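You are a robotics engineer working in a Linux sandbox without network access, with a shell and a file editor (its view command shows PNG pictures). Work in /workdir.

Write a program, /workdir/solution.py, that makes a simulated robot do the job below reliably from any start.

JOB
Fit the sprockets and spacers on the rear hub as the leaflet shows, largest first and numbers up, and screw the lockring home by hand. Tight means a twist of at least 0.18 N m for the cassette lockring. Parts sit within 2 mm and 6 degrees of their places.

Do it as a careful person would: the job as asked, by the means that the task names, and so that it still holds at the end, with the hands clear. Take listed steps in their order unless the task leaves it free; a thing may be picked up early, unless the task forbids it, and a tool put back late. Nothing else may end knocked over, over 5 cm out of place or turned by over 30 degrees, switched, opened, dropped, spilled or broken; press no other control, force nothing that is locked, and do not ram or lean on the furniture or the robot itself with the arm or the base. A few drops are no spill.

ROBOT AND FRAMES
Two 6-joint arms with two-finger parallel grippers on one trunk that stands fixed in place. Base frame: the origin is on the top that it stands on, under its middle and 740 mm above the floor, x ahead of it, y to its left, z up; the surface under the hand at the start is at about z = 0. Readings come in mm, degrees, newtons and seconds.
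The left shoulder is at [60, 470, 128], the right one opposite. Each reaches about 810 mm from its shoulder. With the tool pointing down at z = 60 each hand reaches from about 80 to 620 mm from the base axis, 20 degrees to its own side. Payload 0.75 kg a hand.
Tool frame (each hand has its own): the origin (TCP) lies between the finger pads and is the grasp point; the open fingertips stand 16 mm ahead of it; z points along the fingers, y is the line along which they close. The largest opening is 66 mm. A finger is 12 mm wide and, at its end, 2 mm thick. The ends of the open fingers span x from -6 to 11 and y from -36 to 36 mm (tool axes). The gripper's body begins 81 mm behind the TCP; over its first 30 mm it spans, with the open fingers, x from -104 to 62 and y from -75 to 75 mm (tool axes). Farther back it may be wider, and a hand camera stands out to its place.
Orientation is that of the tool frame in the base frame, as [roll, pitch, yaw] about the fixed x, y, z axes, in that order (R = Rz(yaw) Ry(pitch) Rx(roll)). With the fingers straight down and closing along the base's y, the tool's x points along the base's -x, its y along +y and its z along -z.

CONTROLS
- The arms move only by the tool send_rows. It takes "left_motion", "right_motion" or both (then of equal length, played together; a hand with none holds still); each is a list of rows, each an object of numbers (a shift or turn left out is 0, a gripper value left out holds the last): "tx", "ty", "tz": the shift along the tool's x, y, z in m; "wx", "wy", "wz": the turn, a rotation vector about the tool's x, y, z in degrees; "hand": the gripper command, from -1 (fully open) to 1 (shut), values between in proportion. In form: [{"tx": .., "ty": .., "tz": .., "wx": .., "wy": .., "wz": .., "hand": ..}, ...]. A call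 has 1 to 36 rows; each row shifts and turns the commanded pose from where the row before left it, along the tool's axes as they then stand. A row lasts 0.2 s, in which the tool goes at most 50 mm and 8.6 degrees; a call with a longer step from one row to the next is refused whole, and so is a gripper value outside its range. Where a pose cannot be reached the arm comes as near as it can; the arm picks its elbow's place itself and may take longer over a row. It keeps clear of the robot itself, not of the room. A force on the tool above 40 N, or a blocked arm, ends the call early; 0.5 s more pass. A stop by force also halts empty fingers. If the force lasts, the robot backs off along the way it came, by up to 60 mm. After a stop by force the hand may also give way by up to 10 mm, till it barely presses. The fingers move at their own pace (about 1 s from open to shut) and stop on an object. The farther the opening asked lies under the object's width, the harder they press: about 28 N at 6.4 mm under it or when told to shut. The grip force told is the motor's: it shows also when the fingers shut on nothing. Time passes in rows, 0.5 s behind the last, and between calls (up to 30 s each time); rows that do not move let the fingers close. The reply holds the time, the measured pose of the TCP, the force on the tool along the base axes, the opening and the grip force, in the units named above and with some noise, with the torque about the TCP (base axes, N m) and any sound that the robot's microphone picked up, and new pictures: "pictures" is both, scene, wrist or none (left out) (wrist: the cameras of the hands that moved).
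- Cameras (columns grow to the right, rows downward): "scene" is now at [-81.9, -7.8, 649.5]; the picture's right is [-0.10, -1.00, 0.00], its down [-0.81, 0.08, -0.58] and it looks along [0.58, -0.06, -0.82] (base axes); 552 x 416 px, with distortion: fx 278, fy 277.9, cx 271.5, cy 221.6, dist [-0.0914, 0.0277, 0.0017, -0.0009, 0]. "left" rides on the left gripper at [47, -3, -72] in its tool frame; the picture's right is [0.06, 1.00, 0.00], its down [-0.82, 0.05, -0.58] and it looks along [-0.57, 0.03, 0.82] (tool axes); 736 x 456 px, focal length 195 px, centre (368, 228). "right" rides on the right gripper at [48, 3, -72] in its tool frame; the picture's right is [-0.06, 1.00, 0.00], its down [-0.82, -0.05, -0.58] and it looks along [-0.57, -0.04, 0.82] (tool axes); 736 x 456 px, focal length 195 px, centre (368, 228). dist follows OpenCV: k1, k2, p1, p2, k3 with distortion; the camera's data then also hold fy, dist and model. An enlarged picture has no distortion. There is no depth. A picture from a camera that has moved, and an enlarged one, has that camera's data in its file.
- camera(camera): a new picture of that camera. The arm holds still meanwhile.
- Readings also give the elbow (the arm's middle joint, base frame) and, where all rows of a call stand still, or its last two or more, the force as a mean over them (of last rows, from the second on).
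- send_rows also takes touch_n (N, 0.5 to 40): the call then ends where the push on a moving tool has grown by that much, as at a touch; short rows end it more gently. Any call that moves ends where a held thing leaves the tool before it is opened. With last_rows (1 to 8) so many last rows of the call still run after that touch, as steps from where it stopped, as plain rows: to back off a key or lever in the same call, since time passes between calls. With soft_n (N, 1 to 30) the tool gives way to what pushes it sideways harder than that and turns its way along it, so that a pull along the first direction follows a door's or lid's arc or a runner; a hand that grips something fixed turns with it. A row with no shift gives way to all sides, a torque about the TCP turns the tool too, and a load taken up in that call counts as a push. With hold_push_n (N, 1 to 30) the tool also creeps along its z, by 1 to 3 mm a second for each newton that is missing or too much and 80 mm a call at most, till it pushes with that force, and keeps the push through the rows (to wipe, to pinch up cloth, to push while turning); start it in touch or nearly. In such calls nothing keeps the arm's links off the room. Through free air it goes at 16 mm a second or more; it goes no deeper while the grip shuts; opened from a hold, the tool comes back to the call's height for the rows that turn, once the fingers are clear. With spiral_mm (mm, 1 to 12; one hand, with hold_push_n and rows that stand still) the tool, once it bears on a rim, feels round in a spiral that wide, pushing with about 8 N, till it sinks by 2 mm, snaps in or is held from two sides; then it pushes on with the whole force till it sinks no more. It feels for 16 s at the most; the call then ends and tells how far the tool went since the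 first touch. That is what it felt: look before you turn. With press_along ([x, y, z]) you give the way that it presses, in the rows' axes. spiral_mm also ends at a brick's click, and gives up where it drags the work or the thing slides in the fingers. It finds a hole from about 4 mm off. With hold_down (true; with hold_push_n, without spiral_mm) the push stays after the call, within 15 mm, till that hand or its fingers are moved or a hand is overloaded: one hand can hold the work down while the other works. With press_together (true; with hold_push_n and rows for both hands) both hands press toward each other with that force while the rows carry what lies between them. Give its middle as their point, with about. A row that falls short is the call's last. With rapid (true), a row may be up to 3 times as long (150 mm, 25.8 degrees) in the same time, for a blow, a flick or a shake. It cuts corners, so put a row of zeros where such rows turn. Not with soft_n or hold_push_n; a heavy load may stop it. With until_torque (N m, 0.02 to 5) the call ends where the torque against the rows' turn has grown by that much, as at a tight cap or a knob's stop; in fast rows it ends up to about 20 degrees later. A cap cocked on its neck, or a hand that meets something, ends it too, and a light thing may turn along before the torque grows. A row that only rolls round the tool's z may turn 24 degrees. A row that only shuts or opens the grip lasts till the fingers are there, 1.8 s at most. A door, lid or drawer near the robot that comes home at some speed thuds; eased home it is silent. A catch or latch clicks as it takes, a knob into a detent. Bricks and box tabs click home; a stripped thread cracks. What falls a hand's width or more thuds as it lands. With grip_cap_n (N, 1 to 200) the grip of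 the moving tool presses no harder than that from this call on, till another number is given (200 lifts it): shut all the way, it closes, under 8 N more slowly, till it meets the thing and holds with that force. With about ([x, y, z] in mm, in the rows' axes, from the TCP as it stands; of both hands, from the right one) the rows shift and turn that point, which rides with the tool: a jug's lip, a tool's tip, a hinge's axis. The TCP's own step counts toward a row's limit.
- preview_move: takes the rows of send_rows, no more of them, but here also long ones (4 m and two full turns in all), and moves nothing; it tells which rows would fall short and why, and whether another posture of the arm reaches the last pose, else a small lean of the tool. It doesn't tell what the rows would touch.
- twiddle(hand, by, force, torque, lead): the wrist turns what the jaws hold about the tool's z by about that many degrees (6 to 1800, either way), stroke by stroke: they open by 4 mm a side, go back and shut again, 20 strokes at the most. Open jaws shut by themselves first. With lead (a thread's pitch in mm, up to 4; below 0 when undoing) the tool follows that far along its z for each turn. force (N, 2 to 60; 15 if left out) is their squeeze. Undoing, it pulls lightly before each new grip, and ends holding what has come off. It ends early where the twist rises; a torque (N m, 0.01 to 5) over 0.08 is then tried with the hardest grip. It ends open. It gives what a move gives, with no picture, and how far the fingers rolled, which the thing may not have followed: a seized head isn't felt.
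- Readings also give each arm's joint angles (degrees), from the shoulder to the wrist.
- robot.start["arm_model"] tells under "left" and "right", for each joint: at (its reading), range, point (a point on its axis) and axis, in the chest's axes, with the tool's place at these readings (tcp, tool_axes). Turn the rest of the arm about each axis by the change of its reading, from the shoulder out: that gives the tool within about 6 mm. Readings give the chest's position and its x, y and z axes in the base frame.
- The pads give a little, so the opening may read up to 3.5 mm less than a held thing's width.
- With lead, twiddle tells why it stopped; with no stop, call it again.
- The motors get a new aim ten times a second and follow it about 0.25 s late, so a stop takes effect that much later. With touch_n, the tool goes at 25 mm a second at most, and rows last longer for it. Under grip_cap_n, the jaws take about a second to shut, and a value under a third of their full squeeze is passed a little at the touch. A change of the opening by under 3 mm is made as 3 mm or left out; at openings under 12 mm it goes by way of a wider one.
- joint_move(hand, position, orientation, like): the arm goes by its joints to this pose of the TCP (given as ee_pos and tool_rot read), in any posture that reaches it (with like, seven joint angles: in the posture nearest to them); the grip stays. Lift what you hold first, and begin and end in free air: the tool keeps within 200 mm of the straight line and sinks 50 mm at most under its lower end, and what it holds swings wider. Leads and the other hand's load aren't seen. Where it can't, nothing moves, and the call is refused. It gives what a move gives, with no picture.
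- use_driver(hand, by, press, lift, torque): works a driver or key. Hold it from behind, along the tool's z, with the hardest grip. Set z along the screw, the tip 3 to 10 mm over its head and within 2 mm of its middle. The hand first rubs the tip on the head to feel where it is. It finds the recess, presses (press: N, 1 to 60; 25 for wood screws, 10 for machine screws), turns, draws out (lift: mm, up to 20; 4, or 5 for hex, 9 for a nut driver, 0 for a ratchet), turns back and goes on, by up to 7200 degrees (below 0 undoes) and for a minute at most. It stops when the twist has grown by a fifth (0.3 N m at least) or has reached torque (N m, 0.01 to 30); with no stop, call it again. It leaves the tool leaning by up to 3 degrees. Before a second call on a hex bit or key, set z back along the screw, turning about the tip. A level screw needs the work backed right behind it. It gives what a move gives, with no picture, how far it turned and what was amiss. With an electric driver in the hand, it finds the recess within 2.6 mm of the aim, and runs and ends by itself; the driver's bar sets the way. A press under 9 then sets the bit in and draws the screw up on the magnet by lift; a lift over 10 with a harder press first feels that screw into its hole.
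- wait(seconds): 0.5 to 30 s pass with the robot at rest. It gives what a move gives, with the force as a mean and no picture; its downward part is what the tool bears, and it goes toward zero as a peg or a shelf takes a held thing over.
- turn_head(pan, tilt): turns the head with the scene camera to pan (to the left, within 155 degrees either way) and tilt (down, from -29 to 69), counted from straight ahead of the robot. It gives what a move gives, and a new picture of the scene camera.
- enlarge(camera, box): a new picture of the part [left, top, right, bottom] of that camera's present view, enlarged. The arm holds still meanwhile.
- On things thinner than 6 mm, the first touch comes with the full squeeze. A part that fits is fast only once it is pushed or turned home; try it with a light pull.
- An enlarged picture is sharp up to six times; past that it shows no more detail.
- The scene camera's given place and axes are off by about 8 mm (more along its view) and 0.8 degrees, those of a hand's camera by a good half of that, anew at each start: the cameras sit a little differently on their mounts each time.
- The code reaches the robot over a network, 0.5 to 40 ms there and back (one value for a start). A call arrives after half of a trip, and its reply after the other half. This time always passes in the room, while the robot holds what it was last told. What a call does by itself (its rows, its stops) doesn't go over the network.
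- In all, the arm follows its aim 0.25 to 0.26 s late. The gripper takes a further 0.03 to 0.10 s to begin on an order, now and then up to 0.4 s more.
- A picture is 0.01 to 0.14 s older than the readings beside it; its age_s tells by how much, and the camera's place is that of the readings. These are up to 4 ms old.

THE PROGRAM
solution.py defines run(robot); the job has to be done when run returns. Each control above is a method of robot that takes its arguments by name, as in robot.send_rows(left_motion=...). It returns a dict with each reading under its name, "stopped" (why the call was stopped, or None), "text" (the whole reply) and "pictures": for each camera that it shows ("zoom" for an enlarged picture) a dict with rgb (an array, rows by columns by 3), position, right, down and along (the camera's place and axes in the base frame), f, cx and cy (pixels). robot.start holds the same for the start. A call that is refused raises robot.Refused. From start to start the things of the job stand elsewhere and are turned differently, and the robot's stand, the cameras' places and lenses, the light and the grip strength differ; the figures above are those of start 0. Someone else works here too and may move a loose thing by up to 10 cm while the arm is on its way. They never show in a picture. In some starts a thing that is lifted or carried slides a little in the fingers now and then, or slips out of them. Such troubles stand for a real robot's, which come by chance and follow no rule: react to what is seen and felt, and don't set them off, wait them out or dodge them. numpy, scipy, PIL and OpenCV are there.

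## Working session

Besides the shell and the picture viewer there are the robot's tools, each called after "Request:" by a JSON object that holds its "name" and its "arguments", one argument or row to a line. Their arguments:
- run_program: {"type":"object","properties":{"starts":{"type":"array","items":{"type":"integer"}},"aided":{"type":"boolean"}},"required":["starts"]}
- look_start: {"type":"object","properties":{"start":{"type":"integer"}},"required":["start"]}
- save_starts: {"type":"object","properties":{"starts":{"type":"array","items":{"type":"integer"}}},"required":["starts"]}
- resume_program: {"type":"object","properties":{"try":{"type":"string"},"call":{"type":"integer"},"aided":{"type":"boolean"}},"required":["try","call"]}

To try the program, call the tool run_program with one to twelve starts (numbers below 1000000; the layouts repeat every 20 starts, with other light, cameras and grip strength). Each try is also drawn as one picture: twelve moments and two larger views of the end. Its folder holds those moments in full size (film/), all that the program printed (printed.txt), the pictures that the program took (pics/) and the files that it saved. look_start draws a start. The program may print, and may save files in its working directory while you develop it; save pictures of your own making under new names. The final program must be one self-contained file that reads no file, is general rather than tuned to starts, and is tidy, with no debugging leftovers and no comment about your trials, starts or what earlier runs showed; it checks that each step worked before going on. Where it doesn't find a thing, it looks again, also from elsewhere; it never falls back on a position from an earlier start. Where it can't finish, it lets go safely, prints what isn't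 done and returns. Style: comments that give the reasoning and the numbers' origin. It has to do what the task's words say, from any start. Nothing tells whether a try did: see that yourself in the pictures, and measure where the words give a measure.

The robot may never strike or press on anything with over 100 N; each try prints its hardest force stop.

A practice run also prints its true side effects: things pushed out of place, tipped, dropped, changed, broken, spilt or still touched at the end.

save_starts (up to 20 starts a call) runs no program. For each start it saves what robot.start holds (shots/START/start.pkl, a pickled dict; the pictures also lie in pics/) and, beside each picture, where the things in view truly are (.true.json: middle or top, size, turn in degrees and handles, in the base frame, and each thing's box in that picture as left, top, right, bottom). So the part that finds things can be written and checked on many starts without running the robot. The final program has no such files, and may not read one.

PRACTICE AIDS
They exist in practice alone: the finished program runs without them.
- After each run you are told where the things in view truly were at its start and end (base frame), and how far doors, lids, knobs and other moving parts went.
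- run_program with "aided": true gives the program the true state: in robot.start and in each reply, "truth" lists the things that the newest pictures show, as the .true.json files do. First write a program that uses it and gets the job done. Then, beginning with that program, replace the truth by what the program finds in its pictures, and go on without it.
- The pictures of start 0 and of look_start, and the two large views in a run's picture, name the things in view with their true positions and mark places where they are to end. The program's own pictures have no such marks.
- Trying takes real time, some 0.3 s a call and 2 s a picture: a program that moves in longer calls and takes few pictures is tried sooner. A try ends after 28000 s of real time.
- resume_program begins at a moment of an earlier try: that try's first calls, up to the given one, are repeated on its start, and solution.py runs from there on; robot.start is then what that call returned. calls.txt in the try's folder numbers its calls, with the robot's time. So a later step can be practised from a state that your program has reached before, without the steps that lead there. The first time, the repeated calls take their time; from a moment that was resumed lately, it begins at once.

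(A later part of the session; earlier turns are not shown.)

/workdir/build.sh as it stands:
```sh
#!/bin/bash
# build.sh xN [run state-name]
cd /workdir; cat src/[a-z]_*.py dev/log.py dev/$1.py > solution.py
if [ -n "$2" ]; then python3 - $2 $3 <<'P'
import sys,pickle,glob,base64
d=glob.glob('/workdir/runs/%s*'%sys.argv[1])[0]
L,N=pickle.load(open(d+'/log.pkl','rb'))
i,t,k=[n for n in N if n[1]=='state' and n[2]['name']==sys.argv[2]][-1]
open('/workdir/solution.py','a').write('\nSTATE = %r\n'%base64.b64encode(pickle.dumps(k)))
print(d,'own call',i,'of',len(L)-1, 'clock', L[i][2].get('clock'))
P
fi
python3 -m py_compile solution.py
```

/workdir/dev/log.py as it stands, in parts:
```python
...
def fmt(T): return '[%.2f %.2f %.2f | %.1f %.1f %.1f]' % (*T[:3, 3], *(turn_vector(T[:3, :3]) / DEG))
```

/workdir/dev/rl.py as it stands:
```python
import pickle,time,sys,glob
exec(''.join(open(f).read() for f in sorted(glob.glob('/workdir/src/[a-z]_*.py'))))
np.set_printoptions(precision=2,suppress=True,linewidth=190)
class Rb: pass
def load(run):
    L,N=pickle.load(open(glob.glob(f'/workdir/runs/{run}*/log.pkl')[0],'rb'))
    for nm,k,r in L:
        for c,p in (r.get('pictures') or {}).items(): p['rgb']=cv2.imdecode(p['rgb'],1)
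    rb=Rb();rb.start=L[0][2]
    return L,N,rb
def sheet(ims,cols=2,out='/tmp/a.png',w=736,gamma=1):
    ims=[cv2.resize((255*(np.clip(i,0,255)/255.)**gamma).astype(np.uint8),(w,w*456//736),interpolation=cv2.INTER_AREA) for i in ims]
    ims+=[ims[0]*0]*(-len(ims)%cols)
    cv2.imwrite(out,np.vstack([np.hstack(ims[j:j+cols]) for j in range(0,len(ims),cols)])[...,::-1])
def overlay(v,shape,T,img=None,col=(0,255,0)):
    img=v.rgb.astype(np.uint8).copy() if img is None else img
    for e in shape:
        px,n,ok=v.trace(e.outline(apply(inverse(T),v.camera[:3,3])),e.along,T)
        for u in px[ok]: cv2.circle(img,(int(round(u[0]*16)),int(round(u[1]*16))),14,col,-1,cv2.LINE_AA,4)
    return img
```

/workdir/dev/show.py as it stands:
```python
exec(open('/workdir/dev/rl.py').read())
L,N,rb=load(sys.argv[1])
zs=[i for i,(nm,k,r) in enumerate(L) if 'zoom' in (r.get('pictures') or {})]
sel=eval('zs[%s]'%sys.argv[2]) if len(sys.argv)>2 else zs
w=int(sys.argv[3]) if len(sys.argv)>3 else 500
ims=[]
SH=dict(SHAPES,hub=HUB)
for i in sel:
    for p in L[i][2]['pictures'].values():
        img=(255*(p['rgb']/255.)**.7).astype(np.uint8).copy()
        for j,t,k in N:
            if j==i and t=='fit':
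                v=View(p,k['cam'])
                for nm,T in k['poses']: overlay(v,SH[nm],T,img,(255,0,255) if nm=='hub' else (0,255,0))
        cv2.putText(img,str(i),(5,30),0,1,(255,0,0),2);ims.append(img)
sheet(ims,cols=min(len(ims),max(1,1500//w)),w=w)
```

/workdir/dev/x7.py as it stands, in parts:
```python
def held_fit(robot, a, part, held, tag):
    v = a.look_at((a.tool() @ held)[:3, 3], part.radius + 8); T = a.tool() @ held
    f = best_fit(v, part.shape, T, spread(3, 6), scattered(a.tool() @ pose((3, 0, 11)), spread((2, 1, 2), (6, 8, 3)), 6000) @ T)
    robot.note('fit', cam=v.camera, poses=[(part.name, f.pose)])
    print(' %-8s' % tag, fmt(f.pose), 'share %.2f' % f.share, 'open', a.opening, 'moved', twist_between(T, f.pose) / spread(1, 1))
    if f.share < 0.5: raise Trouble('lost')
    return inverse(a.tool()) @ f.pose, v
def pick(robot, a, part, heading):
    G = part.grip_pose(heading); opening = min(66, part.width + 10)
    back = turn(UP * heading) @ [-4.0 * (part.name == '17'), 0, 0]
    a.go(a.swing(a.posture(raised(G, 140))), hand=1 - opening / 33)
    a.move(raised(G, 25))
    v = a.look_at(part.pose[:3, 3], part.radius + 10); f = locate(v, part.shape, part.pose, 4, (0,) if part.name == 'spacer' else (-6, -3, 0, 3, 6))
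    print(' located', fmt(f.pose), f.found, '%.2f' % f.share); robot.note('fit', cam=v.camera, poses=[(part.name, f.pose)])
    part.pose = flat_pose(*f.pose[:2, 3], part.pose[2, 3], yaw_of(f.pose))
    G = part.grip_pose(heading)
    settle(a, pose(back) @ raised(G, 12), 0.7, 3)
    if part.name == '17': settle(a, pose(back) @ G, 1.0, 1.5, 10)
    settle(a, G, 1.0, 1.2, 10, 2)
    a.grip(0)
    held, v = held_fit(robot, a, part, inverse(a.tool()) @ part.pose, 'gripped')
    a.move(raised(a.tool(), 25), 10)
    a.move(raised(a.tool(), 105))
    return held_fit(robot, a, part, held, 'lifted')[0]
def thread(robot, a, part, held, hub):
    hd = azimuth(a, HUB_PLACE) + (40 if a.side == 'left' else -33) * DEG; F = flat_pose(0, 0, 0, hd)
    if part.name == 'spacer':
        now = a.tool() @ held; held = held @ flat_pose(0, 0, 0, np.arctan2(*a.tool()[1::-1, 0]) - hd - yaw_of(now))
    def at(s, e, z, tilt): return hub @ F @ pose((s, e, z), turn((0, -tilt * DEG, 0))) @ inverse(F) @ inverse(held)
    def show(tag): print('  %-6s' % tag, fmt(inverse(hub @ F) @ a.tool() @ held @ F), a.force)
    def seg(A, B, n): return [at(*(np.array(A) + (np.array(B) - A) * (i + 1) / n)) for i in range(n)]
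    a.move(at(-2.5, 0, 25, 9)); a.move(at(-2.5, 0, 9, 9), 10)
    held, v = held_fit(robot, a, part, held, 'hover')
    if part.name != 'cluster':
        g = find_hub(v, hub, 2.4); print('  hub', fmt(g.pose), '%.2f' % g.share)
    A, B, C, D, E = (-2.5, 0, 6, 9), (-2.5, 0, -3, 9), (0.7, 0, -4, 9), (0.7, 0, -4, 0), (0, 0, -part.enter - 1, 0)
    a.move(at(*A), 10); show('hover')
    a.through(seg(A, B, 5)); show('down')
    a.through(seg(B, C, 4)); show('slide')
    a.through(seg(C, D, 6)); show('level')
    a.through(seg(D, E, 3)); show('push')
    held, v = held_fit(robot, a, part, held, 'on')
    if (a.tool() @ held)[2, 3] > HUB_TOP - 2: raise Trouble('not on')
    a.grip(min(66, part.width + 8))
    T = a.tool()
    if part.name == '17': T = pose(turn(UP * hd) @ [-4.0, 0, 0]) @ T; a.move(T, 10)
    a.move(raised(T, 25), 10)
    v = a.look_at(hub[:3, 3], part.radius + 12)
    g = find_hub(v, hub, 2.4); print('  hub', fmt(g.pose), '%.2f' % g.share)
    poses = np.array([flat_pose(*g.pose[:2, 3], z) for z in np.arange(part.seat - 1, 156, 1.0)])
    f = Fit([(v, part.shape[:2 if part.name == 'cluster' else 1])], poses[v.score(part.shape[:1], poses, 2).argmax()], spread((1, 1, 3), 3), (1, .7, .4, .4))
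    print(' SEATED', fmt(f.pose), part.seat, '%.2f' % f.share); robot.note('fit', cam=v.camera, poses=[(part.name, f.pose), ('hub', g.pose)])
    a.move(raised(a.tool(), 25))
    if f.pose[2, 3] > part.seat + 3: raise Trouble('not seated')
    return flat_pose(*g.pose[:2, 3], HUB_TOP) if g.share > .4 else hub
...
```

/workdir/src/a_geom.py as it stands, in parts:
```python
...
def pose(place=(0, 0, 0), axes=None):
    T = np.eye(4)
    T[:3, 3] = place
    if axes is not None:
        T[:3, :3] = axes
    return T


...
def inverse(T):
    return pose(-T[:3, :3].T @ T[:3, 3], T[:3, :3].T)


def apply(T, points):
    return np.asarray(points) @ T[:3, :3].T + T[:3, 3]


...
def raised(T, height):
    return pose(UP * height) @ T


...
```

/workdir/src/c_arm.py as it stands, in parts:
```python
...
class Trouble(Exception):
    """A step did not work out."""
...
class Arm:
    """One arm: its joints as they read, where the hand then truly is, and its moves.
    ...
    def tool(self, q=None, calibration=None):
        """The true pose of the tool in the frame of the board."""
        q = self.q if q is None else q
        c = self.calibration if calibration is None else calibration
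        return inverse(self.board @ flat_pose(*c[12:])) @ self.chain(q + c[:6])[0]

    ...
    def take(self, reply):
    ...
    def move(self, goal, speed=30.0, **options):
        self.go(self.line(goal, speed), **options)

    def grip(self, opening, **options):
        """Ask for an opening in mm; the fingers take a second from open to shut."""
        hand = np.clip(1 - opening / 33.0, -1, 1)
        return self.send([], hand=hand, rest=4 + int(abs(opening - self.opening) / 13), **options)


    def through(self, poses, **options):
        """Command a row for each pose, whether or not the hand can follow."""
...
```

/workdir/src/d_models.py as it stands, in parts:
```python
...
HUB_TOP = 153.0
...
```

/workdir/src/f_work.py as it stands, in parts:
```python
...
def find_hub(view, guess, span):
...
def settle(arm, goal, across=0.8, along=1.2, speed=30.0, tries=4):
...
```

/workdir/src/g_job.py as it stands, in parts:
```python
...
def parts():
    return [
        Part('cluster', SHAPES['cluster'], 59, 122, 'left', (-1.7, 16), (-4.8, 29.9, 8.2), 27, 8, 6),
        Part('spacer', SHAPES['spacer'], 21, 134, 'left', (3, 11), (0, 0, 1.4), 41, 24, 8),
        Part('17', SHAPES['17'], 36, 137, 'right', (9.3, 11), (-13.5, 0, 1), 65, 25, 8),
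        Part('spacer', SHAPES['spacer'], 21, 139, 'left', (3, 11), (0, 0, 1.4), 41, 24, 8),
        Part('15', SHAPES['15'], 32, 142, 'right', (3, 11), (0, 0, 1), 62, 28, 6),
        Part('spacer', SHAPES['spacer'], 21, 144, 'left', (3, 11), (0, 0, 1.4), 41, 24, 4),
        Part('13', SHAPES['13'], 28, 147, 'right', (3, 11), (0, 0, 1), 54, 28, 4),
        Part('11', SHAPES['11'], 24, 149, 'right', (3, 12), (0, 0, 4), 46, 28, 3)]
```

View /workdir/runs/022_start0/film.png

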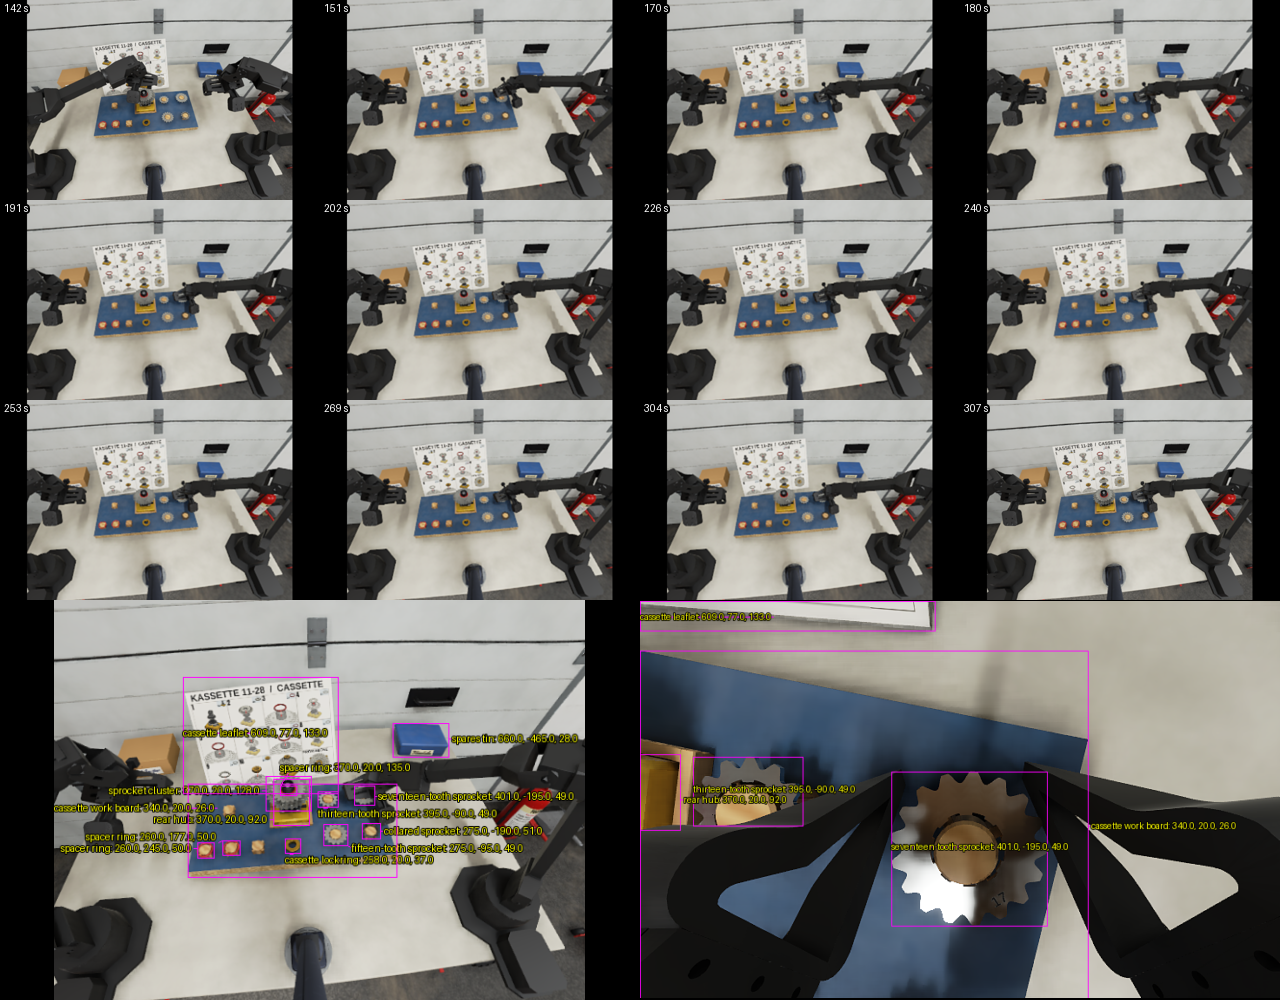

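```bash
cd /workdir && sed -i "s/'right', (9.3, 11), (-13.5, 0, 1), 65, 25, 8)/'right', (-9.5, -6), (2.5, 0, 1), 65, 33, 4)/" src/g_job.py && python3 - <<'P'
s=open('dev/x7.py').read()
s=s.replace("[-4.0 * (part.name == '17'), 0, 0]","[7.0 * (part.name == '17'), 0, 0]").replace("[-4.0, 0, 0]","[8.0, 0, 0]")
s=s.replace("settle(a, pose(back) @ raised(G, 12), 0.7, 3)","settle(a, pose(back) @ raised(G, 12 + 8 * (part.name == '17')), 0.7, 3)")
old=s[s.index("    a.move(at(-2.5, 0, 25, 9))"):s.index("    a.grip(min(66, part.width + 8))")]
new='''    a.move(at(-2.5, 0, 25, 9))
    for attempt in range(4):
        a.move(at(-2.5, 0, 9, 9), 10)
        held, v = held_fit(robot, a, part, held, 'hover')
        if part.name != 'cluster':
            g = find_hub(v, hub, 2.4); print('  hub', fmt(g.pose), '%.2f' % g.share)
        A, B, C, D, E = (-2.5, 0, 6, 9), (-2.5, 0, -3, 9), (0.7, 0, -4, 9), (0.7, 0, -4, 0), (0, 0, -part.enter - 1, 0)
        a.move(at(*A), 10); show('hover')
        a.through(seg(A, B, 5)); show('down')
        a.through(seg(B, C, 4)); show('slide')
        a.through(seg(C, D, 6)); show('level')
        a.through(seg(D, E, 3)); show('push')
        held, v = held_fit(robot, a, part, held, 'on')
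        if (a.tool() @ held)[2, 3] < HUB_TOP - 1.5: break
        a.move(raised(a.tool(), 6), 10)
    else: raise Trouble('not on')
'''
s=s.replace(old,new)
open('dev/x7.py','w').write(s)
P
./build.sh x7 018_start0 p2
```

```text
/workdir/runs/018_start0 own call 83 of 93 clock 145.0
```

Request:
{"name": "resume_program", "arguments": {
  "try": "018_start0",
  "call": 83
}}

```text
start 0: the program ran to its end; ended at 375 s after 162 calls; force stops 0; side effects: cs is still touched; picture: runs/023_start0/film.png
truly, at the start (base frame, mm): sprocket cluster middle [385.0, 195.0, 54.0], turned -90.0 degrees; spacer ring middle [260.0, 245.0, 50.0], turned -90.0 degrees; seventeen-tooth sprocket middle [400.0, -195.0, 49.0], turned -90.0 degrees; spacer ring middle [260.0, 177.0, 50.0], turned -90.0 degrees; fifteen-tooth sprocket middle [275.0, -95.0, 49.0], turned -90.0 degrees; spacer ring middle [260.0, 109.0, 50.0], turned -90.0 degrees; thirteen-tooth sprocket middle [395.0, -90.0, 49.0], turned -90.0 degrees; collared sprocket middle [275.0, -190.0, 51.0], turned -90.0 degrees; cassette lockring middle [258.0, 20.0, 37.0], turned -90.0 degrees; rear hub middle [370.0, 20.0, 92.0], turned -90.0 degrees; cassette work board middle [340.0, 20.0, 26.0], turned -90.0 degrees; cassette leaflet middle [609.0, 77.0, 133.0], turned -84.0 degrees
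truly, at the end (base frame, mm): sprocket cluster middle [371.0, 20.0, 128.0], turned -89.0 degrees; spacer ring middle [371.0, 20.0, 145.0], turned -96.0 degrees; seventeen-tooth sprocket middle [371.0, 20.0, 138.0], turned -90.0 degrees; fifteen-tooth sprocket middle [371.0, 21.0, 143.0], turned -91.0 degrees; spacer ring middle [371.0, 21.0, 135.0], turned -93.0 degrees; thirteen-tooth sprocket middle [370.0, 20.0, 158.0], turned -90.0 degrees; collared sprocket middle [275.0, -190.0, 51.0], turned -90.0 degrees; cassette lockring middle [258.0, 20.0, 37.0], turned -90.0 degrees; rear hub middle [371.0, 20.0, 92.0], turned -90.0 degrees; cassette work board middle [340.0, 20.0, 26.0], turned -90.0 degrees; cassette leaflet middle [609.0, 77.0, 133.0], turned -84.0 degrees
  0.18  0.04]
  hub [29.55 -0.12 153.02 | 0.0 -0.0 -0.0] 0.66
  hover  [-3.01 -0.08 6.11 | 0.2 -9.0 -0.0] [0.7 1.8 2.8]
  down   [-1.51 0.19 -0.61 | 0.1 -9.4 -0.1] [-0.1  1.   8. ]
  slide  [-0.63 0.18 -0.40 | 0.4 -9.2 -0.0] [ -6.6 -11.6   2.8]
  level  [0.44 0.51 -0.85 | 0.3 -0.3 -0.5] [-4.5 -5.5  4.9]
  push   [0.53 0.47 -0.85 | 0.3 -0.3 -0.4] [1.1 2.6 8.1]
 on       [29.78 0.33 152.14 | -0.1 -0.3 -0.3] share 0.75 open 53.8 moved [ 0.04  0.    0.15 -0.49 -0.17  0.01]
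 hover    [27.49 -1.15 158.53 | 3.5 -7.8 -0.1] share 0.85 open 53.8 moved [-0.04  0.01 -0.12  0.23  0.09 -0.03]
  hub [29.51 0.31 153.03 | 0.0 -0.0 -0.0] 0.74
  hover  [-2.49 0.17 4.70 | -0.3 -8.9 0.3] [4.9 9.1 1. ]
  down   [-2.58 0.21 -0.26 | 0.3 -9.3 0.2] [1.5 2.6 3.3]
  slide  [-0.48 0.20 -0.55 | 0.3 -9.3 0.0] [-3.4 -8.   0. ]
  level  [0.34 0.22 -0.70 | 0.3 -0.2 0.2] [-3.9 -6.9 -1.9]
  push   [0.47 0.30 -0.97 | 0.3 -0.3 0.2] [1.1 4.  7.7]
 on       [29.58 0.43 152.20 | 0.5 -0.3 0.3] share 0.72 open 53.8 moved [ 0.05 -0.01  0.12  0.09 -0.06  0.03]
 hover    [28.80 -2.04 165.19 | 3.8 -8.2 -0.1] share 0.76 open 53.8 moved [-0.04  0.01 -0.16  0.05  0.15 -0.02]
  hub [29.43 0.39 153.03 | 0.0 -0.0 0.1] 0.69
  hover  [-1.52 -1.21 9.83 | 0.1 -9.4 -0.2] [2.1 2.  0.6]
  down   [-2.86 0.96 0.26 | 0.2 -9.3 0.1] [0.4 0.9 2.7]
  slide  [-1.16 0.09 -0.32 | 0.2 -9.4 0.1] [-5.1 -8.8  2.3]
  level  [0.04 0.61 -0.16 | 0.3 -0.7 0.5] [-4.1 -8.7  0.8]
  push   [0.14 0.50 -0.18 | 0.3 -0.6 0.2] [1.3 4.6 5.7]
 on       [29.35 0.45 153.10 | 0.7 -0.5 0.3] share 0.74 open 53.8 moved [ 0.03 -0.02  0.1   0.18  0.05  0.04]
 hover    [25.94 -0.18 159.67 | 3.3 -8.3 0.4] share 0.82 open 53.8 moved [-0.06  0.01 -0.06 -0.17 -0.15  0.01]
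  hub [29.44 0.20 153.02 | -0.0 -0.0 -0.1] 0.79
  hover  [-2.96 0.94 5.66 | -0.0 -9.2 0.2] [4.3 9.4 0.5]
  down   [-2.35 -0.10 -0.59 | 0.3 -9.2 0.1] [1.  5.  4.7]
  slide  [-0.89 0.16 -0.20 | 0.1 -9.1 0.1] [-4.8 -8.3  0.5]
  level  [0.68 -0.00 -0.90 | 0.3 -0.2 0.2] [ -4.1 -10.4  -0.9]
  push   [0.64 -0.03 -1.15 | 0.4 -0.4 0.1] [1.4 5.8 7. ]
 on       [30.13 0.04 152.06 | 0.4 0.0 0.1] share 0.78 open 53.8 moved [ 0.05 -0.01  0.08  0.    0.21 -0.03]
Traceback (most recent call last):
  File "solution.py", line 825, in run
    try: experiment(r)
         ~~~~~~~~~~^^^
  File "solution.py", line 905, in experiment
    hub = thread(robot, a, part, held, hub)
  File "solution.py", line 875, in thread
    else: raise Trouble('not on')
          ^^^^^^^^^^^^^^^^^^^^^^^
<run_path>.Trouble: not on
```

```bash
cd /workdir && grep -vE '^ (located|gripped)' runs/023*/printed.txt | cut -c1-120 | head -90
```

```text
== 17
 lifted   [56.76 -215.45 175.68 | 0.3 -0.3 -0.5] share 0.88 open 64.7 moved [-0.01 -0.01 -0.08  0.12  0.02 -0.02]
 hover    [26.62 -1.49 163.07 | 3.6 -8.4 -0.1] share 0.80 open 64.7 moved [-0.02  0.02 -0.   -0.15 -0.01 -0.01]
  hub [29.40 -0.38 153.02 | 0.0 0.0 -0.1] 0.69
  hover  [-2.22 1.35 6.48 | 0.1 -8.9 -0.0] [-0.8  0.2  1.6]
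  down   [-1.34 -0.01 -0.84 | -0.2 -9.2 0.3] [0.4 1.  6. ]
  slide  [-0.38 0.28 -0.97 | -0.3 -8.9 0.1] [ -9.3 -13.7   4.4]
  level  [0.87 0.55 -3.69 | -0.1 0.1 -0.2] [ -8.  -13.1  -0.6]
  push   [0.86 0.52 -3.60 | -0.1 0.1 -0.1] [3.6 7.7 2.7]
 on       [29.43 0.42 149.61 | -1.4 2.5 0.0] share 0.87 open 64.7 moved [-0.11 -0.16  0.32 -1.3   2.47  0.12]
  hub [29.38 0.03 153.01 | -0.0 -0.0 -0.0] 0.84
 SEATED [29.72 0.08 136.73 | 0.1 -0.2 0.3] 137 0.56
== spacer
 lifted   [-81.01 157.60 176.36 | -0.7 -1.0 2.1] share 0.67 open 40.3 moved [-0.04 -0.08 -0.07  1.12 -0.77  2.06]
 hover    [26.64 0.51 163.38 | -3.1 -9.5 -0.2] share 0.82 open 40.3 moved [ 0.    0.03 -0.04 -0.89 -0.88 -0.01]
  hub [29.31 0.24 153.03 | -0.0 -0.0 -0.0] 0.43
  hover  [-2.32 -0.42 5.71 | -0.2 -9.4 -0.3] [-2.8  7.  -1.7]
  down   [-1.98 0.15 -1.25 | -0.1 -9.0 -0.1] [ 0.5 -1.   4.2]
  slide  [0.14 0.08 -4.21 | 0.2 -8.8 0.0] [-4.1  9.7  0.3]
  level  [0.22 -0.41 -4.52 | -0.0 0.1 0.1] [-3.8  8.2 -2.8]
  push   [0.18 -0.31 -6.11 | 0.1 0.2 0.0] [-0.3  3.   3.7]
 on       [29.61 -0.44 146.42 | 0.5 -2.2 0.0] share 0.53 open 40.3 moved [ 0.11 -0.02 -0.19  0.5  -2.29 -0.  ]
  hub [29.19 -0.31 153.00 | -0.0 -0.0 0.0] 0.46
 SEATED [29.47 -0.62 139.17 | 0.2 -0.7 0.0] 139 0.93
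== 15
 lifted   [-69.03 -119.68 176.87 | 0.0 -0.3 -0.0] share 0.74 open 61.6 moved [-0.04 -0.01 -0.07  0.09 -0.29  0.  ]
 hover    [28.41 0.03 164.61 | 4.0 -8.2 0.2] share 0.78 open 61.6 moved [-0.   -0.01 -0.03  0.12  0.12  0.02]
  hub [29.38 0.08 153.01 | -0.0 0.0 0.1] 0.81
  hover  [-1.21 -0.05 8.92 | 0.1 -9.1 0.1] [ 0.3 -0.2  0.5]
  down   [-1.68 0.21 -0.87 | -0.2 -9.5 -0.2] [0.  2.  9.9]
  slide  [-1.47 0.40 -0.83 | -0.3 -9.3 0.0] [ -8.2 -12.8   4. ]
  level  [-0.75 0.47 -0.59 | 0.3 -0.5 0.1] [ -4.4 -10.4   1.9]
  push   [-0.02 0.19 -3.70 | 0.4 -0.5 -0.1] [-0.2  0.1  1.9]
 on       [29.03 -0.09 149.58 | 2.7 -6.1 -0.1] share 0.83 open 61.6 moved [-0.    0.05  0.28  2.2  -5.71  0.04]
  hub [29.03 0.26 153.01 | 0.0 -0.0 -0.0] 0.66
 SEATED [29.22 0.08 141.78 | 0.2 -0.4 0.7] 142 0.76
== spacer
 lifted   [-79.00 226.39 177.09 | -3.0 15.1 -1.8] share 0.66 open 40.6 moved [ 0.84  0.15 -0.44 -1.9  15.25 -1.52]
 hover    [26.98 -0.19 162.14 | -3.1 -9.2 -0.3] share 0.71 open 40.3 moved [ 0.04  0.    0.3  -0.95 -0.56 -0.06]
  hub [29.73 0.34 153.02 | 0.0 -0.0 -0.0] 0.59
  hover  [-2.57 -0.47 5.98 | -0.3 -9.1 -0.1] [-1.1  4.4 -0.5]
  down   [-1.37 0.73 0.03 | 0.1 -9.5 0.4] [-0.6 -0.5  5.6]
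  slide  [0.04 -0.22 0.17 | 0.1 -9.5 0.0] [-3.   6.9  3.7]
  level  [1.18 -0.17 -0.28 | -0.5 -0.7 0.9] [-3.8  9.6  3.3]
  push   [1.24 -0.30 -0.34 | -0.5 -0.5 0.7] [-2.4  2.6  7.5]
 on       [29.10 -0.35 152.33 | -1.1 -15.5 0.7] share 0.67 open 40.3 moved [ -0.91   0.02  -0.37  -0.63 -15.14  -0.07]
 hover    [25.80 1.98 158.71 | 0.0 -8.1 -1.3] share 0.70 open 40.3 moved [-0.03 -0.09 -0.08  1.79  0.5  -1.7 ]
  hub [29.62 -0.09 153.02 | 0.0 -0.0 0.1] 0.42
  hover  [-2.30 0.48 4.04 | 0.2 -8.6 -0.3] [ 4.2 -8.8  0. ]
  down   [-2.31 -0.15 -1.04 | -0.4 -9.4 0.3] [ 1.6 -3.7  2.9]
  slide  [0.22 0.21 -1.68 | -0.2 -9.1 0.0] [-2.7  5.3 -0.9]
  level  [0.84 -0.09 -1.73 | -0.5 -0.3 -0.1] [-4.2  8.  -3.4]
  push   [0.65 -0.43 -2.12 | -0.5 -0.3 0.1] [-1.3  3.3  0.4]
 on       [29.48 -0.18 150.37 | -4.6 1.7 -2.1] share 0.55 open 40.3 moved [ 0.16  0.01 -0.62 -3.95  1.83 -2.22]
  hub [29.40 -0.08 153.01 | 0.0 0.0 0.0] 0.48
 SEATED [29.55 -0.01 144.05 | 0.2 -1.3 0.0] 144 0.92
== 13
 lifted   [53.82 -111.15 174.09 | -0.3 -0.4 -0.1] share 0.70 open 53.8 moved [-0.01  0.01 -0.05 -0.12  0.17 -0.01]
 hover    [27.26 -0.67 164.39 | 4.0 -8.2 0.1] share 0.80 open 53.8 moved [-0.   -0.02  0.01  0.26  0.18  0.04]
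  hub [29.55 -0.12 153.02 | 0.0 -0.0 -0.0] 0.66
  hover  [-3.01 -0.08 6.11 | 0.2 -9.0 -0.0] [0.7 1.8 2.8]
  down   [-1.51 0.19 -0.61 | 0.1 -9.4 -0.1] [-0.1  1.   8. ]
  slide  [-0.63 0.18 -0.40 | 0.4 -9.2 -0.0] [ -6.6 -11.6   2.8]
  level  [0.44 0.51 -0.85 | 0.3 -0.3 -0.5] [-4.5 -5.5  4.9]
  push   [0.53 0.47 -0.85 | 0.3 -0.3 -0.4] [1.1 2.6 8.1]
 on       [29.78 0.33 152.14 | -0.1 -0.3 -0.3] share 0.75 open 53.8 moved [ 0.04  0.    0.15 -0.49 -0.17  0.01]
 hover    [27.49 -1.15 158.53 | 3.5 -7.8 -0.1] share 0.85 open 53.8 moved [-0.04  0.01 -0.12  0.23  0.09 -0.03]
  hub [29.51 0.31 153.03 | 0.0 -0.0 -0.0] 0.74
  hover  [-2.49 0.17 4.70 | -0.3 -8.9 0.3] [4.9 9.1 1. ]
  down   [-2.58 0.21 -0.26 | 0.3 -9.3 0.2] [1.5 2.6 3.3]
  slide  [-0.48 0.20 -0.55 | 0.3 -9.3 0.0] [-3.4 -8.   0. ]
  level  [0.34 0.22 -0.70 | 0.3 -0.2 0.2] [-3.9 -6.9 -1.9]
  push   [0.47 0.30 -0.97 | 0.3 -0.3 0.2] [1.1 4.  7.7]
 on       [29.58 0.43 152.20 | 0.5 -0.3 0.3] share 0.72 open 53.8 moved [ 0.05 -0.01  0.12  0.09 -0.06  0.03]
 hover    [28.80 -2.04 165.19 | 3.8 -8.2 -0.1] share 0.76 open 53.8 moved [-0.04  0.01 -0.16  0.05  0.15 -0.02]
  hub [29.43 0.39 153.03 | 0.0 -0.0 0.1] 0.69
  hover  [-1.52 -1.21 9.83 | 0.1 -9.4 -0.2] [2.1 2.  0.6]
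  down   [-2.86 0.96 0.26 | 0.2 -9.3 0.1] [0.4 0.9 2.7]
  slide  [-1.16 0.09 -0.32 | 0.2 -9.4 0.1] [-5.1 -8.8  2.3]
  level  [0.04 0.61 -0.16 | 0.3 -0.7 0.5] [-4.1 -8.7  0.8]
  push   [0.14 0.50 -0.18 | 0.3 -0.6 0.2] [1.3 4.6 5.7]
 on       [29.35 0.45 153.10 | 0.7 -0.5 0.3] share 0.74 open 53.8 moved [ 0.03 -0.02  0.1   0.18  0.05  0.04]
 hover    [25.94 -0.18 159.67 | 3.3 -8.3 0.4] share 0.82 open 53.8 moved [-0.06  0.01 -0.06 -0.17 -0.15  0.01]
  hub [29.44 0.20 153.02 | -0.0 -0.0 -0.1] 0.79
  hover  [-2.96 0.94 5.66 | -0.0 -9.2 0.2] [4.3 9.4 0.5]
  down   [-2.35 -0.10 -0.59 | 0.3 -9.2 0.1] [1.  5.  4.7]
  slide  [-0.89 0.16 -0.20 | 0.1 -9.1 0.1] [-4.8 -8.3  0.5]
  level  [0.68 -0.00 -0.90 | 0.3 -0.2 0.2] [ -4.1 -10.4  -0.9]
  push   [0.64 -0.03 -1.15 | 0.4 -0.4 0.1] [1.4 5.8 7. ]
 on       [30.13 0.04 152.06 | 0.4 0.0 0.1] share 0.78 open 53.8 moved [ 0.05 -0.01  0.08  0.    0.21 -0.03]
```

```bash
cd /workdir && cat >> dev/rl.py <<'P'
def state(N,name,rb=None):
    i,t,k=[n for n in N if n[1]=='state' and n[2]['name']==name][-1]
    arms=[]
    for d in pickle.loads(k['arms']):
        a=Arm.__new__(Arm);a.__dict__.update(d);arms.append(a)
    return i,arms,pickle.loads(k['more'])
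P
cat > /tmp/t.py <<'P'
exec(open('/workdir/dev/rl.py').read())
L,N,rb=load('023')
for nm in ('h2','h3','h4','h5','h6'):
    i,(A,B),k=state(N,nm)
    print(nm,i,apply(inverse(k['held']),[(-1.7,0,16),(8.3,0,16)]).ravel())
for j in range(i,len(L)):
    nm,kk,r=L[j]
    if 'right_ee_pos' in r:
        B.take(r); print(j,apply(B.tool(),[(-1.7,27,16),(-1.7,-27,16)]).ravel(),B.force,r['right_moment'])
    if j>i+16: break
P
python3 /tmp/t.py; python3 dev/show.py 023 -8:-5 500
```

```text
h2 16 [ 21.2    9.53 -13.6   28.82  13.11  -8.2 ]
h3 42 [-3.31  0.81 -5.55  5.64 -1.46 -1.7 ]
h4 68 [-1.67 -0.97 -5.1   6.41  2.72 -0.51]
h5 92 [-0.88  0.28 -5.7   6.74 -1.56  0.5 ]
h6 125 [-2.06 -1.19 -7.1   5.99  2.48 -2.44]
126 [ 36.93 -27.62 171.15  14.54  21.52 170.45] [-3.5 -8.5 -2.8] [0.15, -0.02, 0.06]
127 [ 37.4  -25.57 156.92  15.05  23.59 156.79] [-0.1  2.5  3. ] [-0.14, 0.09, -0.05]
129 [ 36.8  -26.7  151.85  14.59  22.51 151.58] [0.7 1.8 2.8] [-0.1, 0.17, -0.1]
130 [ 38.05 -25.85 145.17  15.94  23.41 144.81] [-0.1  1.   8. ] [-0.11, 0.07, -0.08]
131 [ 38.86 -25.46 145.25  16.66  23.76 145.16] [ -6.6 -11.6   2.8] [0.13, -0.11, 0.08]
132 [ 38.51 -25.25 145.12  16.62  24.11 144.93] [-4.5 -5.5  4.9] [-0.01, -0.08, -0.14]
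133 [ 38.65 -25.23 145.12  16.68  24.1  144.92] [1.1 2.6 8.1] [-0.08, 0.11, -0.09]
135 [ 38.3  -24.92 151.02  16.49  24.47 150.98] [-3.  -6.7 -2.9] [0.13, -0.1, 0.06]
136 [ 37.68 -26.54 151.12  15.52  22.71 150.88] [ 5.1 10.4  0.9] [-0.12, 0.12, -0.08]
138 [ 37.33 -26.25 150.56  14.84  22.84 150.02] [4.9 9.1 1. ] [-0.11, 0.12, -0.09]
139 [ 37.24 -26.15 145.28  14.74  22.94 145.36] [1.5 2.6 3.3] [-0.17, 0.07, -0.1]
140 [ 39.07 -25.33 144.99  16.75  23.84 145.07] [-3.4 -8.   0. ] [0.01, 0.0, 0.0]
141 [ 38.83 -25.42 145.1   16.35  23.68 145.2 ] [-3.9 -6.9 -1.9] [0.13, -0.13, 0.03]
142 [ 38.94 -25.28 144.82  16.45  23.81 144.93] [1.1 4.  7.7] [-0.18, 0.1, -0.1]
```

View /tmp/a.png

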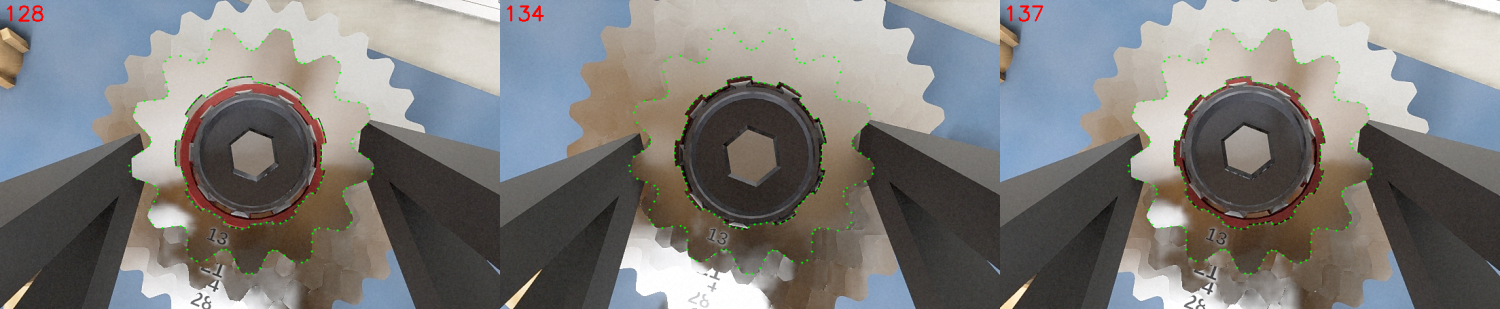

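```bash
cd /workdir && python3 - <<'P'
s=open('src/g_job.py').read()
s=s.replace("(3, 11), (0, 0, 1.4), 41, 24","(-1.7, 16), (-1.5, 0, -2.5), 41, 24")
s=s.replace("(3, 11), (0, 0, 1), 62","(-1.7, 16), (-1.5, 0, -3), 62").replace("(3, 11), (0, 0, 1), 54","(-1.7, 16), (-1.5, 0, -2.5), 54")
s=s.replace("(3, 12), (0, 0, 4), 46","(-1.7, 16), (-1.5, 0, 0.5), 46")
open('src/g_job.py','w').write(s)
P
./build.sh x7 023_start0 p6
```

```text
/workdir/runs/023_start0 own call 115 of 162 clock 310.5
```

```bash
cd /workdir && head -3 runs/023*/calls.txt; grep -n " 31[01]\.[0-9]" runs/023*/calls.txt | cut -c1-150; tail -2 runs/023*/calls.txt | cut -c1-150
```

```text
1 3.5 s send_rows
2 5.9 s send_rows
3 9.2 s send_rows
198:198 310.5 s send_rows
244 373.7 s enlarge
245 374.8 s send_rows
```

```bash
cd /workdir && python3 - <<'P'
s=open('build.sh').read()
s=s.replace("print(d,'own call',i,'of',len(L)-1, 'clock', L[i][2].get('clock'))","print(d,'resume at call',i+len(open(d+'/calls.txt').readlines())-(len(L)-1), 'clock', L[i][2].get('clock'))")
open('build.sh','w').write(s)
P
./build.sh x7 023_start0 p6
```

```text
/workdir/runs/023_start0 resume at call 198 clock 310.5
```

Request:
{"name": "resume_program", "arguments": {
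  "try": "023_start0",
  "call": 198
}}

```text
start 0: the program ran to its end; ended at 383 s after 53 calls; force stops 0; side effects: cs is still touched; picture: runs/024_start0/film.png
truly, at the start (base frame, mm): sprocket cluster middle [385.0, 195.0, 54.0], turned -90.0 degrees; spacer ring middle [260.0, 245.0, 50.0], turned -90.0 degrees; seventeen-tooth sprocket middle [400.0, -195.0, 49.0], turned -90.0 degrees; spacer ring middle [260.0, 177.0, 50.0], turned -90.0 degrees; fifteen-tooth sprocket middle [275.0, -95.0, 49.0], turned -90.0 degrees; spacer ring middle [260.0, 109.0, 50.0], turned -90.0 degrees; thirteen-tooth sprocket middle [395.0, -90.0, 49.0], turned -90.0 degrees; collared sprocket middle [275.0, -190.0, 51.0], turned -90.0 degrees; cassette lockring middle [258.0, 20.0, 37.0], turned -90.0 degrees; rear hub middle [370.0, 20.0, 92.0], turned -90.0 degrees; cassette work board middle [340.0, 20.0, 26.0], turned -90.0 degrees; cassette leaflet middle [609.0, 77.0, 133.0], turned -84.0 degrees
truly, at the end (base frame, mm): sprocket cluster middle [371.0, 20.0, 128.0], turned -89.0 degrees; spacer ring middle [367.0, 31.0, 153.0], turned -86.0 degrees; seventeen-tooth sprocket middle [371.0, 20.0, 138.0], turned -90.0 degrees; fifteen-tooth sprocket middle [371.0, 20.0, 143.0], turned -90.0 degrees; spacer ring middle [371.0, 20.0, 135.0], turned -93.0 degrees; thirteen-tooth sprocket middle [370.0, 20.0, 158.0], turned -90.0 degrees; collared sprocket middle [275.0, -190.0, 51.0], turned -90.0 degrees; cassette lockring middle [258.0, 20.0, 37.0], turned -90.0 degrees; rear hub middle [371.0, 20.0, 92.0], turned -90.0 degrees; cassette work board middle [340.0, 20.0, 26.0], turned -90.0 degrees; cassette leaflet middle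 [609.0, 77.0, 133.0], turned -84.0 degrees
0.01  0.1  -0.    0.  ]
  hub [29.68 0.04 153.00 | -0.0 -0.0 0.1] 0.51
  hover  [-2.57 -0.41 5.17 | 0.0 -9.2 0.3] [-1.8 -4.8  1.7]
  down   [-1.28 0.22 3.93 | -0.2 -9.3 0.1] [-0.8 -2.4  6.9]
  slide  [0.41 -0.26 3.04 | -0.3 -9.3 -0.2] [ -6.1 -11.1   4.6]
  level  [2.25 1.31 2.72 | 0.1 -0.6 -0.3] [-4.6 -9.   2.1]
  push   [2.23 1.31 2.75 | 0.3 -0.8 -0.2] [4.  8.  6.6]
 on       [30.77 2.08 156.14 | -0.1 -0.3 -0.1] share 0.72 open 53.8 moved [-0.22 -0.14  0.34 -0.7   0.35  0.06]
 hover    [27.31 0.36 160.87 | 3.6 -8.1 -0.3] share 0.77 open 53.8 moved [-0.03  0.01 -0.05  0.38  0.1  -0.08]
  hub [29.50 0.11 153.00 | -0.0 0.0 0.1] 0.68
  hover  [-2.13 1.60 6.21 | 0.1 -8.9 0.0] [ 4.9 10.2  0. ]
  down   [-1.05 0.51 2.95 | 0.4 -10.0 0.2] [0.3 4.1 6.9]
  slide  [-0.32 1.15 3.05 | 0.4 -10.0 0.2] [-4.4 -7.5  2.3]
  level  [1.10 1.08 2.69 | 0.5 -1.0 0.6] [-4.2 -6.6  1.1]
  push   [1.10 1.08 2.69 | 0.5 -1.0 0.6] [1.  1.1 5.8]
 on       [29.73 1.35 156.14 | -0.2 -0.4 0.7] share 0.69 open 53.8 moved [-0.13 -0.02  0.35 -0.96  0.29  0.09]
 hover    [28.52 -1.77 162.85 | 4.0 -8.4 0.2] share 0.74 open 53.8 moved [-0.04 -0.02 -0.08  0.28  0.03 -0.04]
  hub [29.61 0.28 153.01 | 0.0 -0.0 0.0] 0.64
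  hover  [-2.95 -0.47 8.60 | 0.2 -9.4 -0.0] [1.1 1.5 2.6]
  down   [-1.12 0.71 3.68 | -0.0 -9.8 0.2] [-1.7 -1.2  6.5]
  slide  [1.36 2.26 3.88 | 0.3 -9.9 0.4] [-4.3 -7.4  3.8]
  level  [1.61 1.93 3.49 | 0.5 -0.9 0.1] [-3.3 -6.2  1.1]
  push   [1.70 1.90 3.19 | 0.5 -0.9 0.1] [1.2 0.5 6.7]
 on       [30.00 2.51 156.59 | 0.0 1.0 0.3] share 0.79 open 53.8 moved [-0.15 -0.15  0.38 -0.79  1.61  0.13]
 hover    [27.29 0.55 161.05 | 3.3 -8.3 0.1] share 0.75 open 53.8 moved [-0.04  0.03 -0.09 -0.03 -0.03 -0.02]
  hub [29.56 0.39 153.01 | -0.0 -0.0 0.0] 0.68
  hover  [-2.76 0.87 5.12 | -0.0 -9.1 0.3] [ 5.1  9.8 -0.2]
  down   [-1.45 0.03 3.82 | 0.4 -9.6 -0.2] [-0.2  1.3  6.1]
  slide  [-0.76 0.76 3.68 | 0.6 -9.5 0.1] [-4.6 -9.1  2.5]
  level  [0.23 0.88 3.86 | 0.6 -0.8 0.1] [-4.8 -7.2 -0.1]
  push   [0.22 0.87 3.53 | 0.6 -0.7 0.0] [0.4 1.  3.9]
 on       [29.26 0.61 157.10 | 0.8 0.0 0.1] share 0.74 open 53.8 moved [-0.04 -0.06  0.4  -0.03  0.45  0.03]
Traceback (most recent call last):
  File "solution.py", line 825, in run
    try: experiment(r)
         ~~~~~~~~~~^^^
  File "solution.py", line 905, in experiment
    hub = thread(robot, a, part, held, hub)
  File "solution.py", line 875, in thread
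    else: raise Trouble('not on')
          ^^^^^^^^^^^^^^^^^^^^^^^
<run_path>.Trouble: not on
```

```bash
cd /workdir && head -12 runs/024*/printed.txt | cut -c1-130; python3 dev/show.py 024 :6 500; python3 - <<'P'
exec(open('/workdir/dev/rl.py').read())
L,N,rb=load('024')
for nm,k,r in L[:8]: print(nm,r.get('clock'),r.get('text','')[-260:].replace('\n',' ') if 'sound' in r.get('text','') else '')
P
```

```text
== 13
 located [55.09 -110.34 48.59 | 0.1 -0.1 -0.0] 176 0.93
 gripped  [55.38 -110.09 48.71 | 0.2 -0.3 -0.2] share 0.82 open 53.8 moved [ 0.57  0.3   0.52  0.17 -0.29 -0.19]
 lifted   [54.65 -111.71 173.01 | -0.1 -0.6 -0.5] share 0.67 open 53.8 moved [-0.01 -0.02 -0.1  -0.08 -0.14  0.01]
 hover    [27.89 -1.48 164.60 | 4.0 -8.5 0.1] share 0.72 open 53.8 moved [-0.    0.01  0.01  0.1  -0.    0.  ]
  hub [29.68 0.04 153.00 | -0.0 -0.0 0.1] 0.51
  hover  [-2.57 -0.41 5.17 | 0.0 -9.2 0.3] [-1.8 -4.8  1.7]
  down   [-1.28 0.22 3.93 | -0.2 -9.3 0.1] [-0.8 -2.4  6.9]
  slide  [0.41 -0.26 3.04 | -0.3 -9.3 -0.2] [ -6.1 -11.1   4.6]
  level  [2.25 1.31 2.72 | 0.1 -0.6 -0.3] [-4.6 -9.   2.1]
  push   [2.23 1.31 2.75 | 0.3 -0.8 -0.2] [4.  8.  6.6]
 on       [30.77 2.08 156.14 | -0.1 -0.3 -0.1] share 0.72 open 53.8 moved [-0.22 -0.14  0.34 -0.7   0.35  0.06]
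start 310.5 
wait 311.5 
wait 312.5 
send_rows 315.5 
send_rows 317.6 
enlarge None 
send_rows 318.8 
send_rows 319.9 
```

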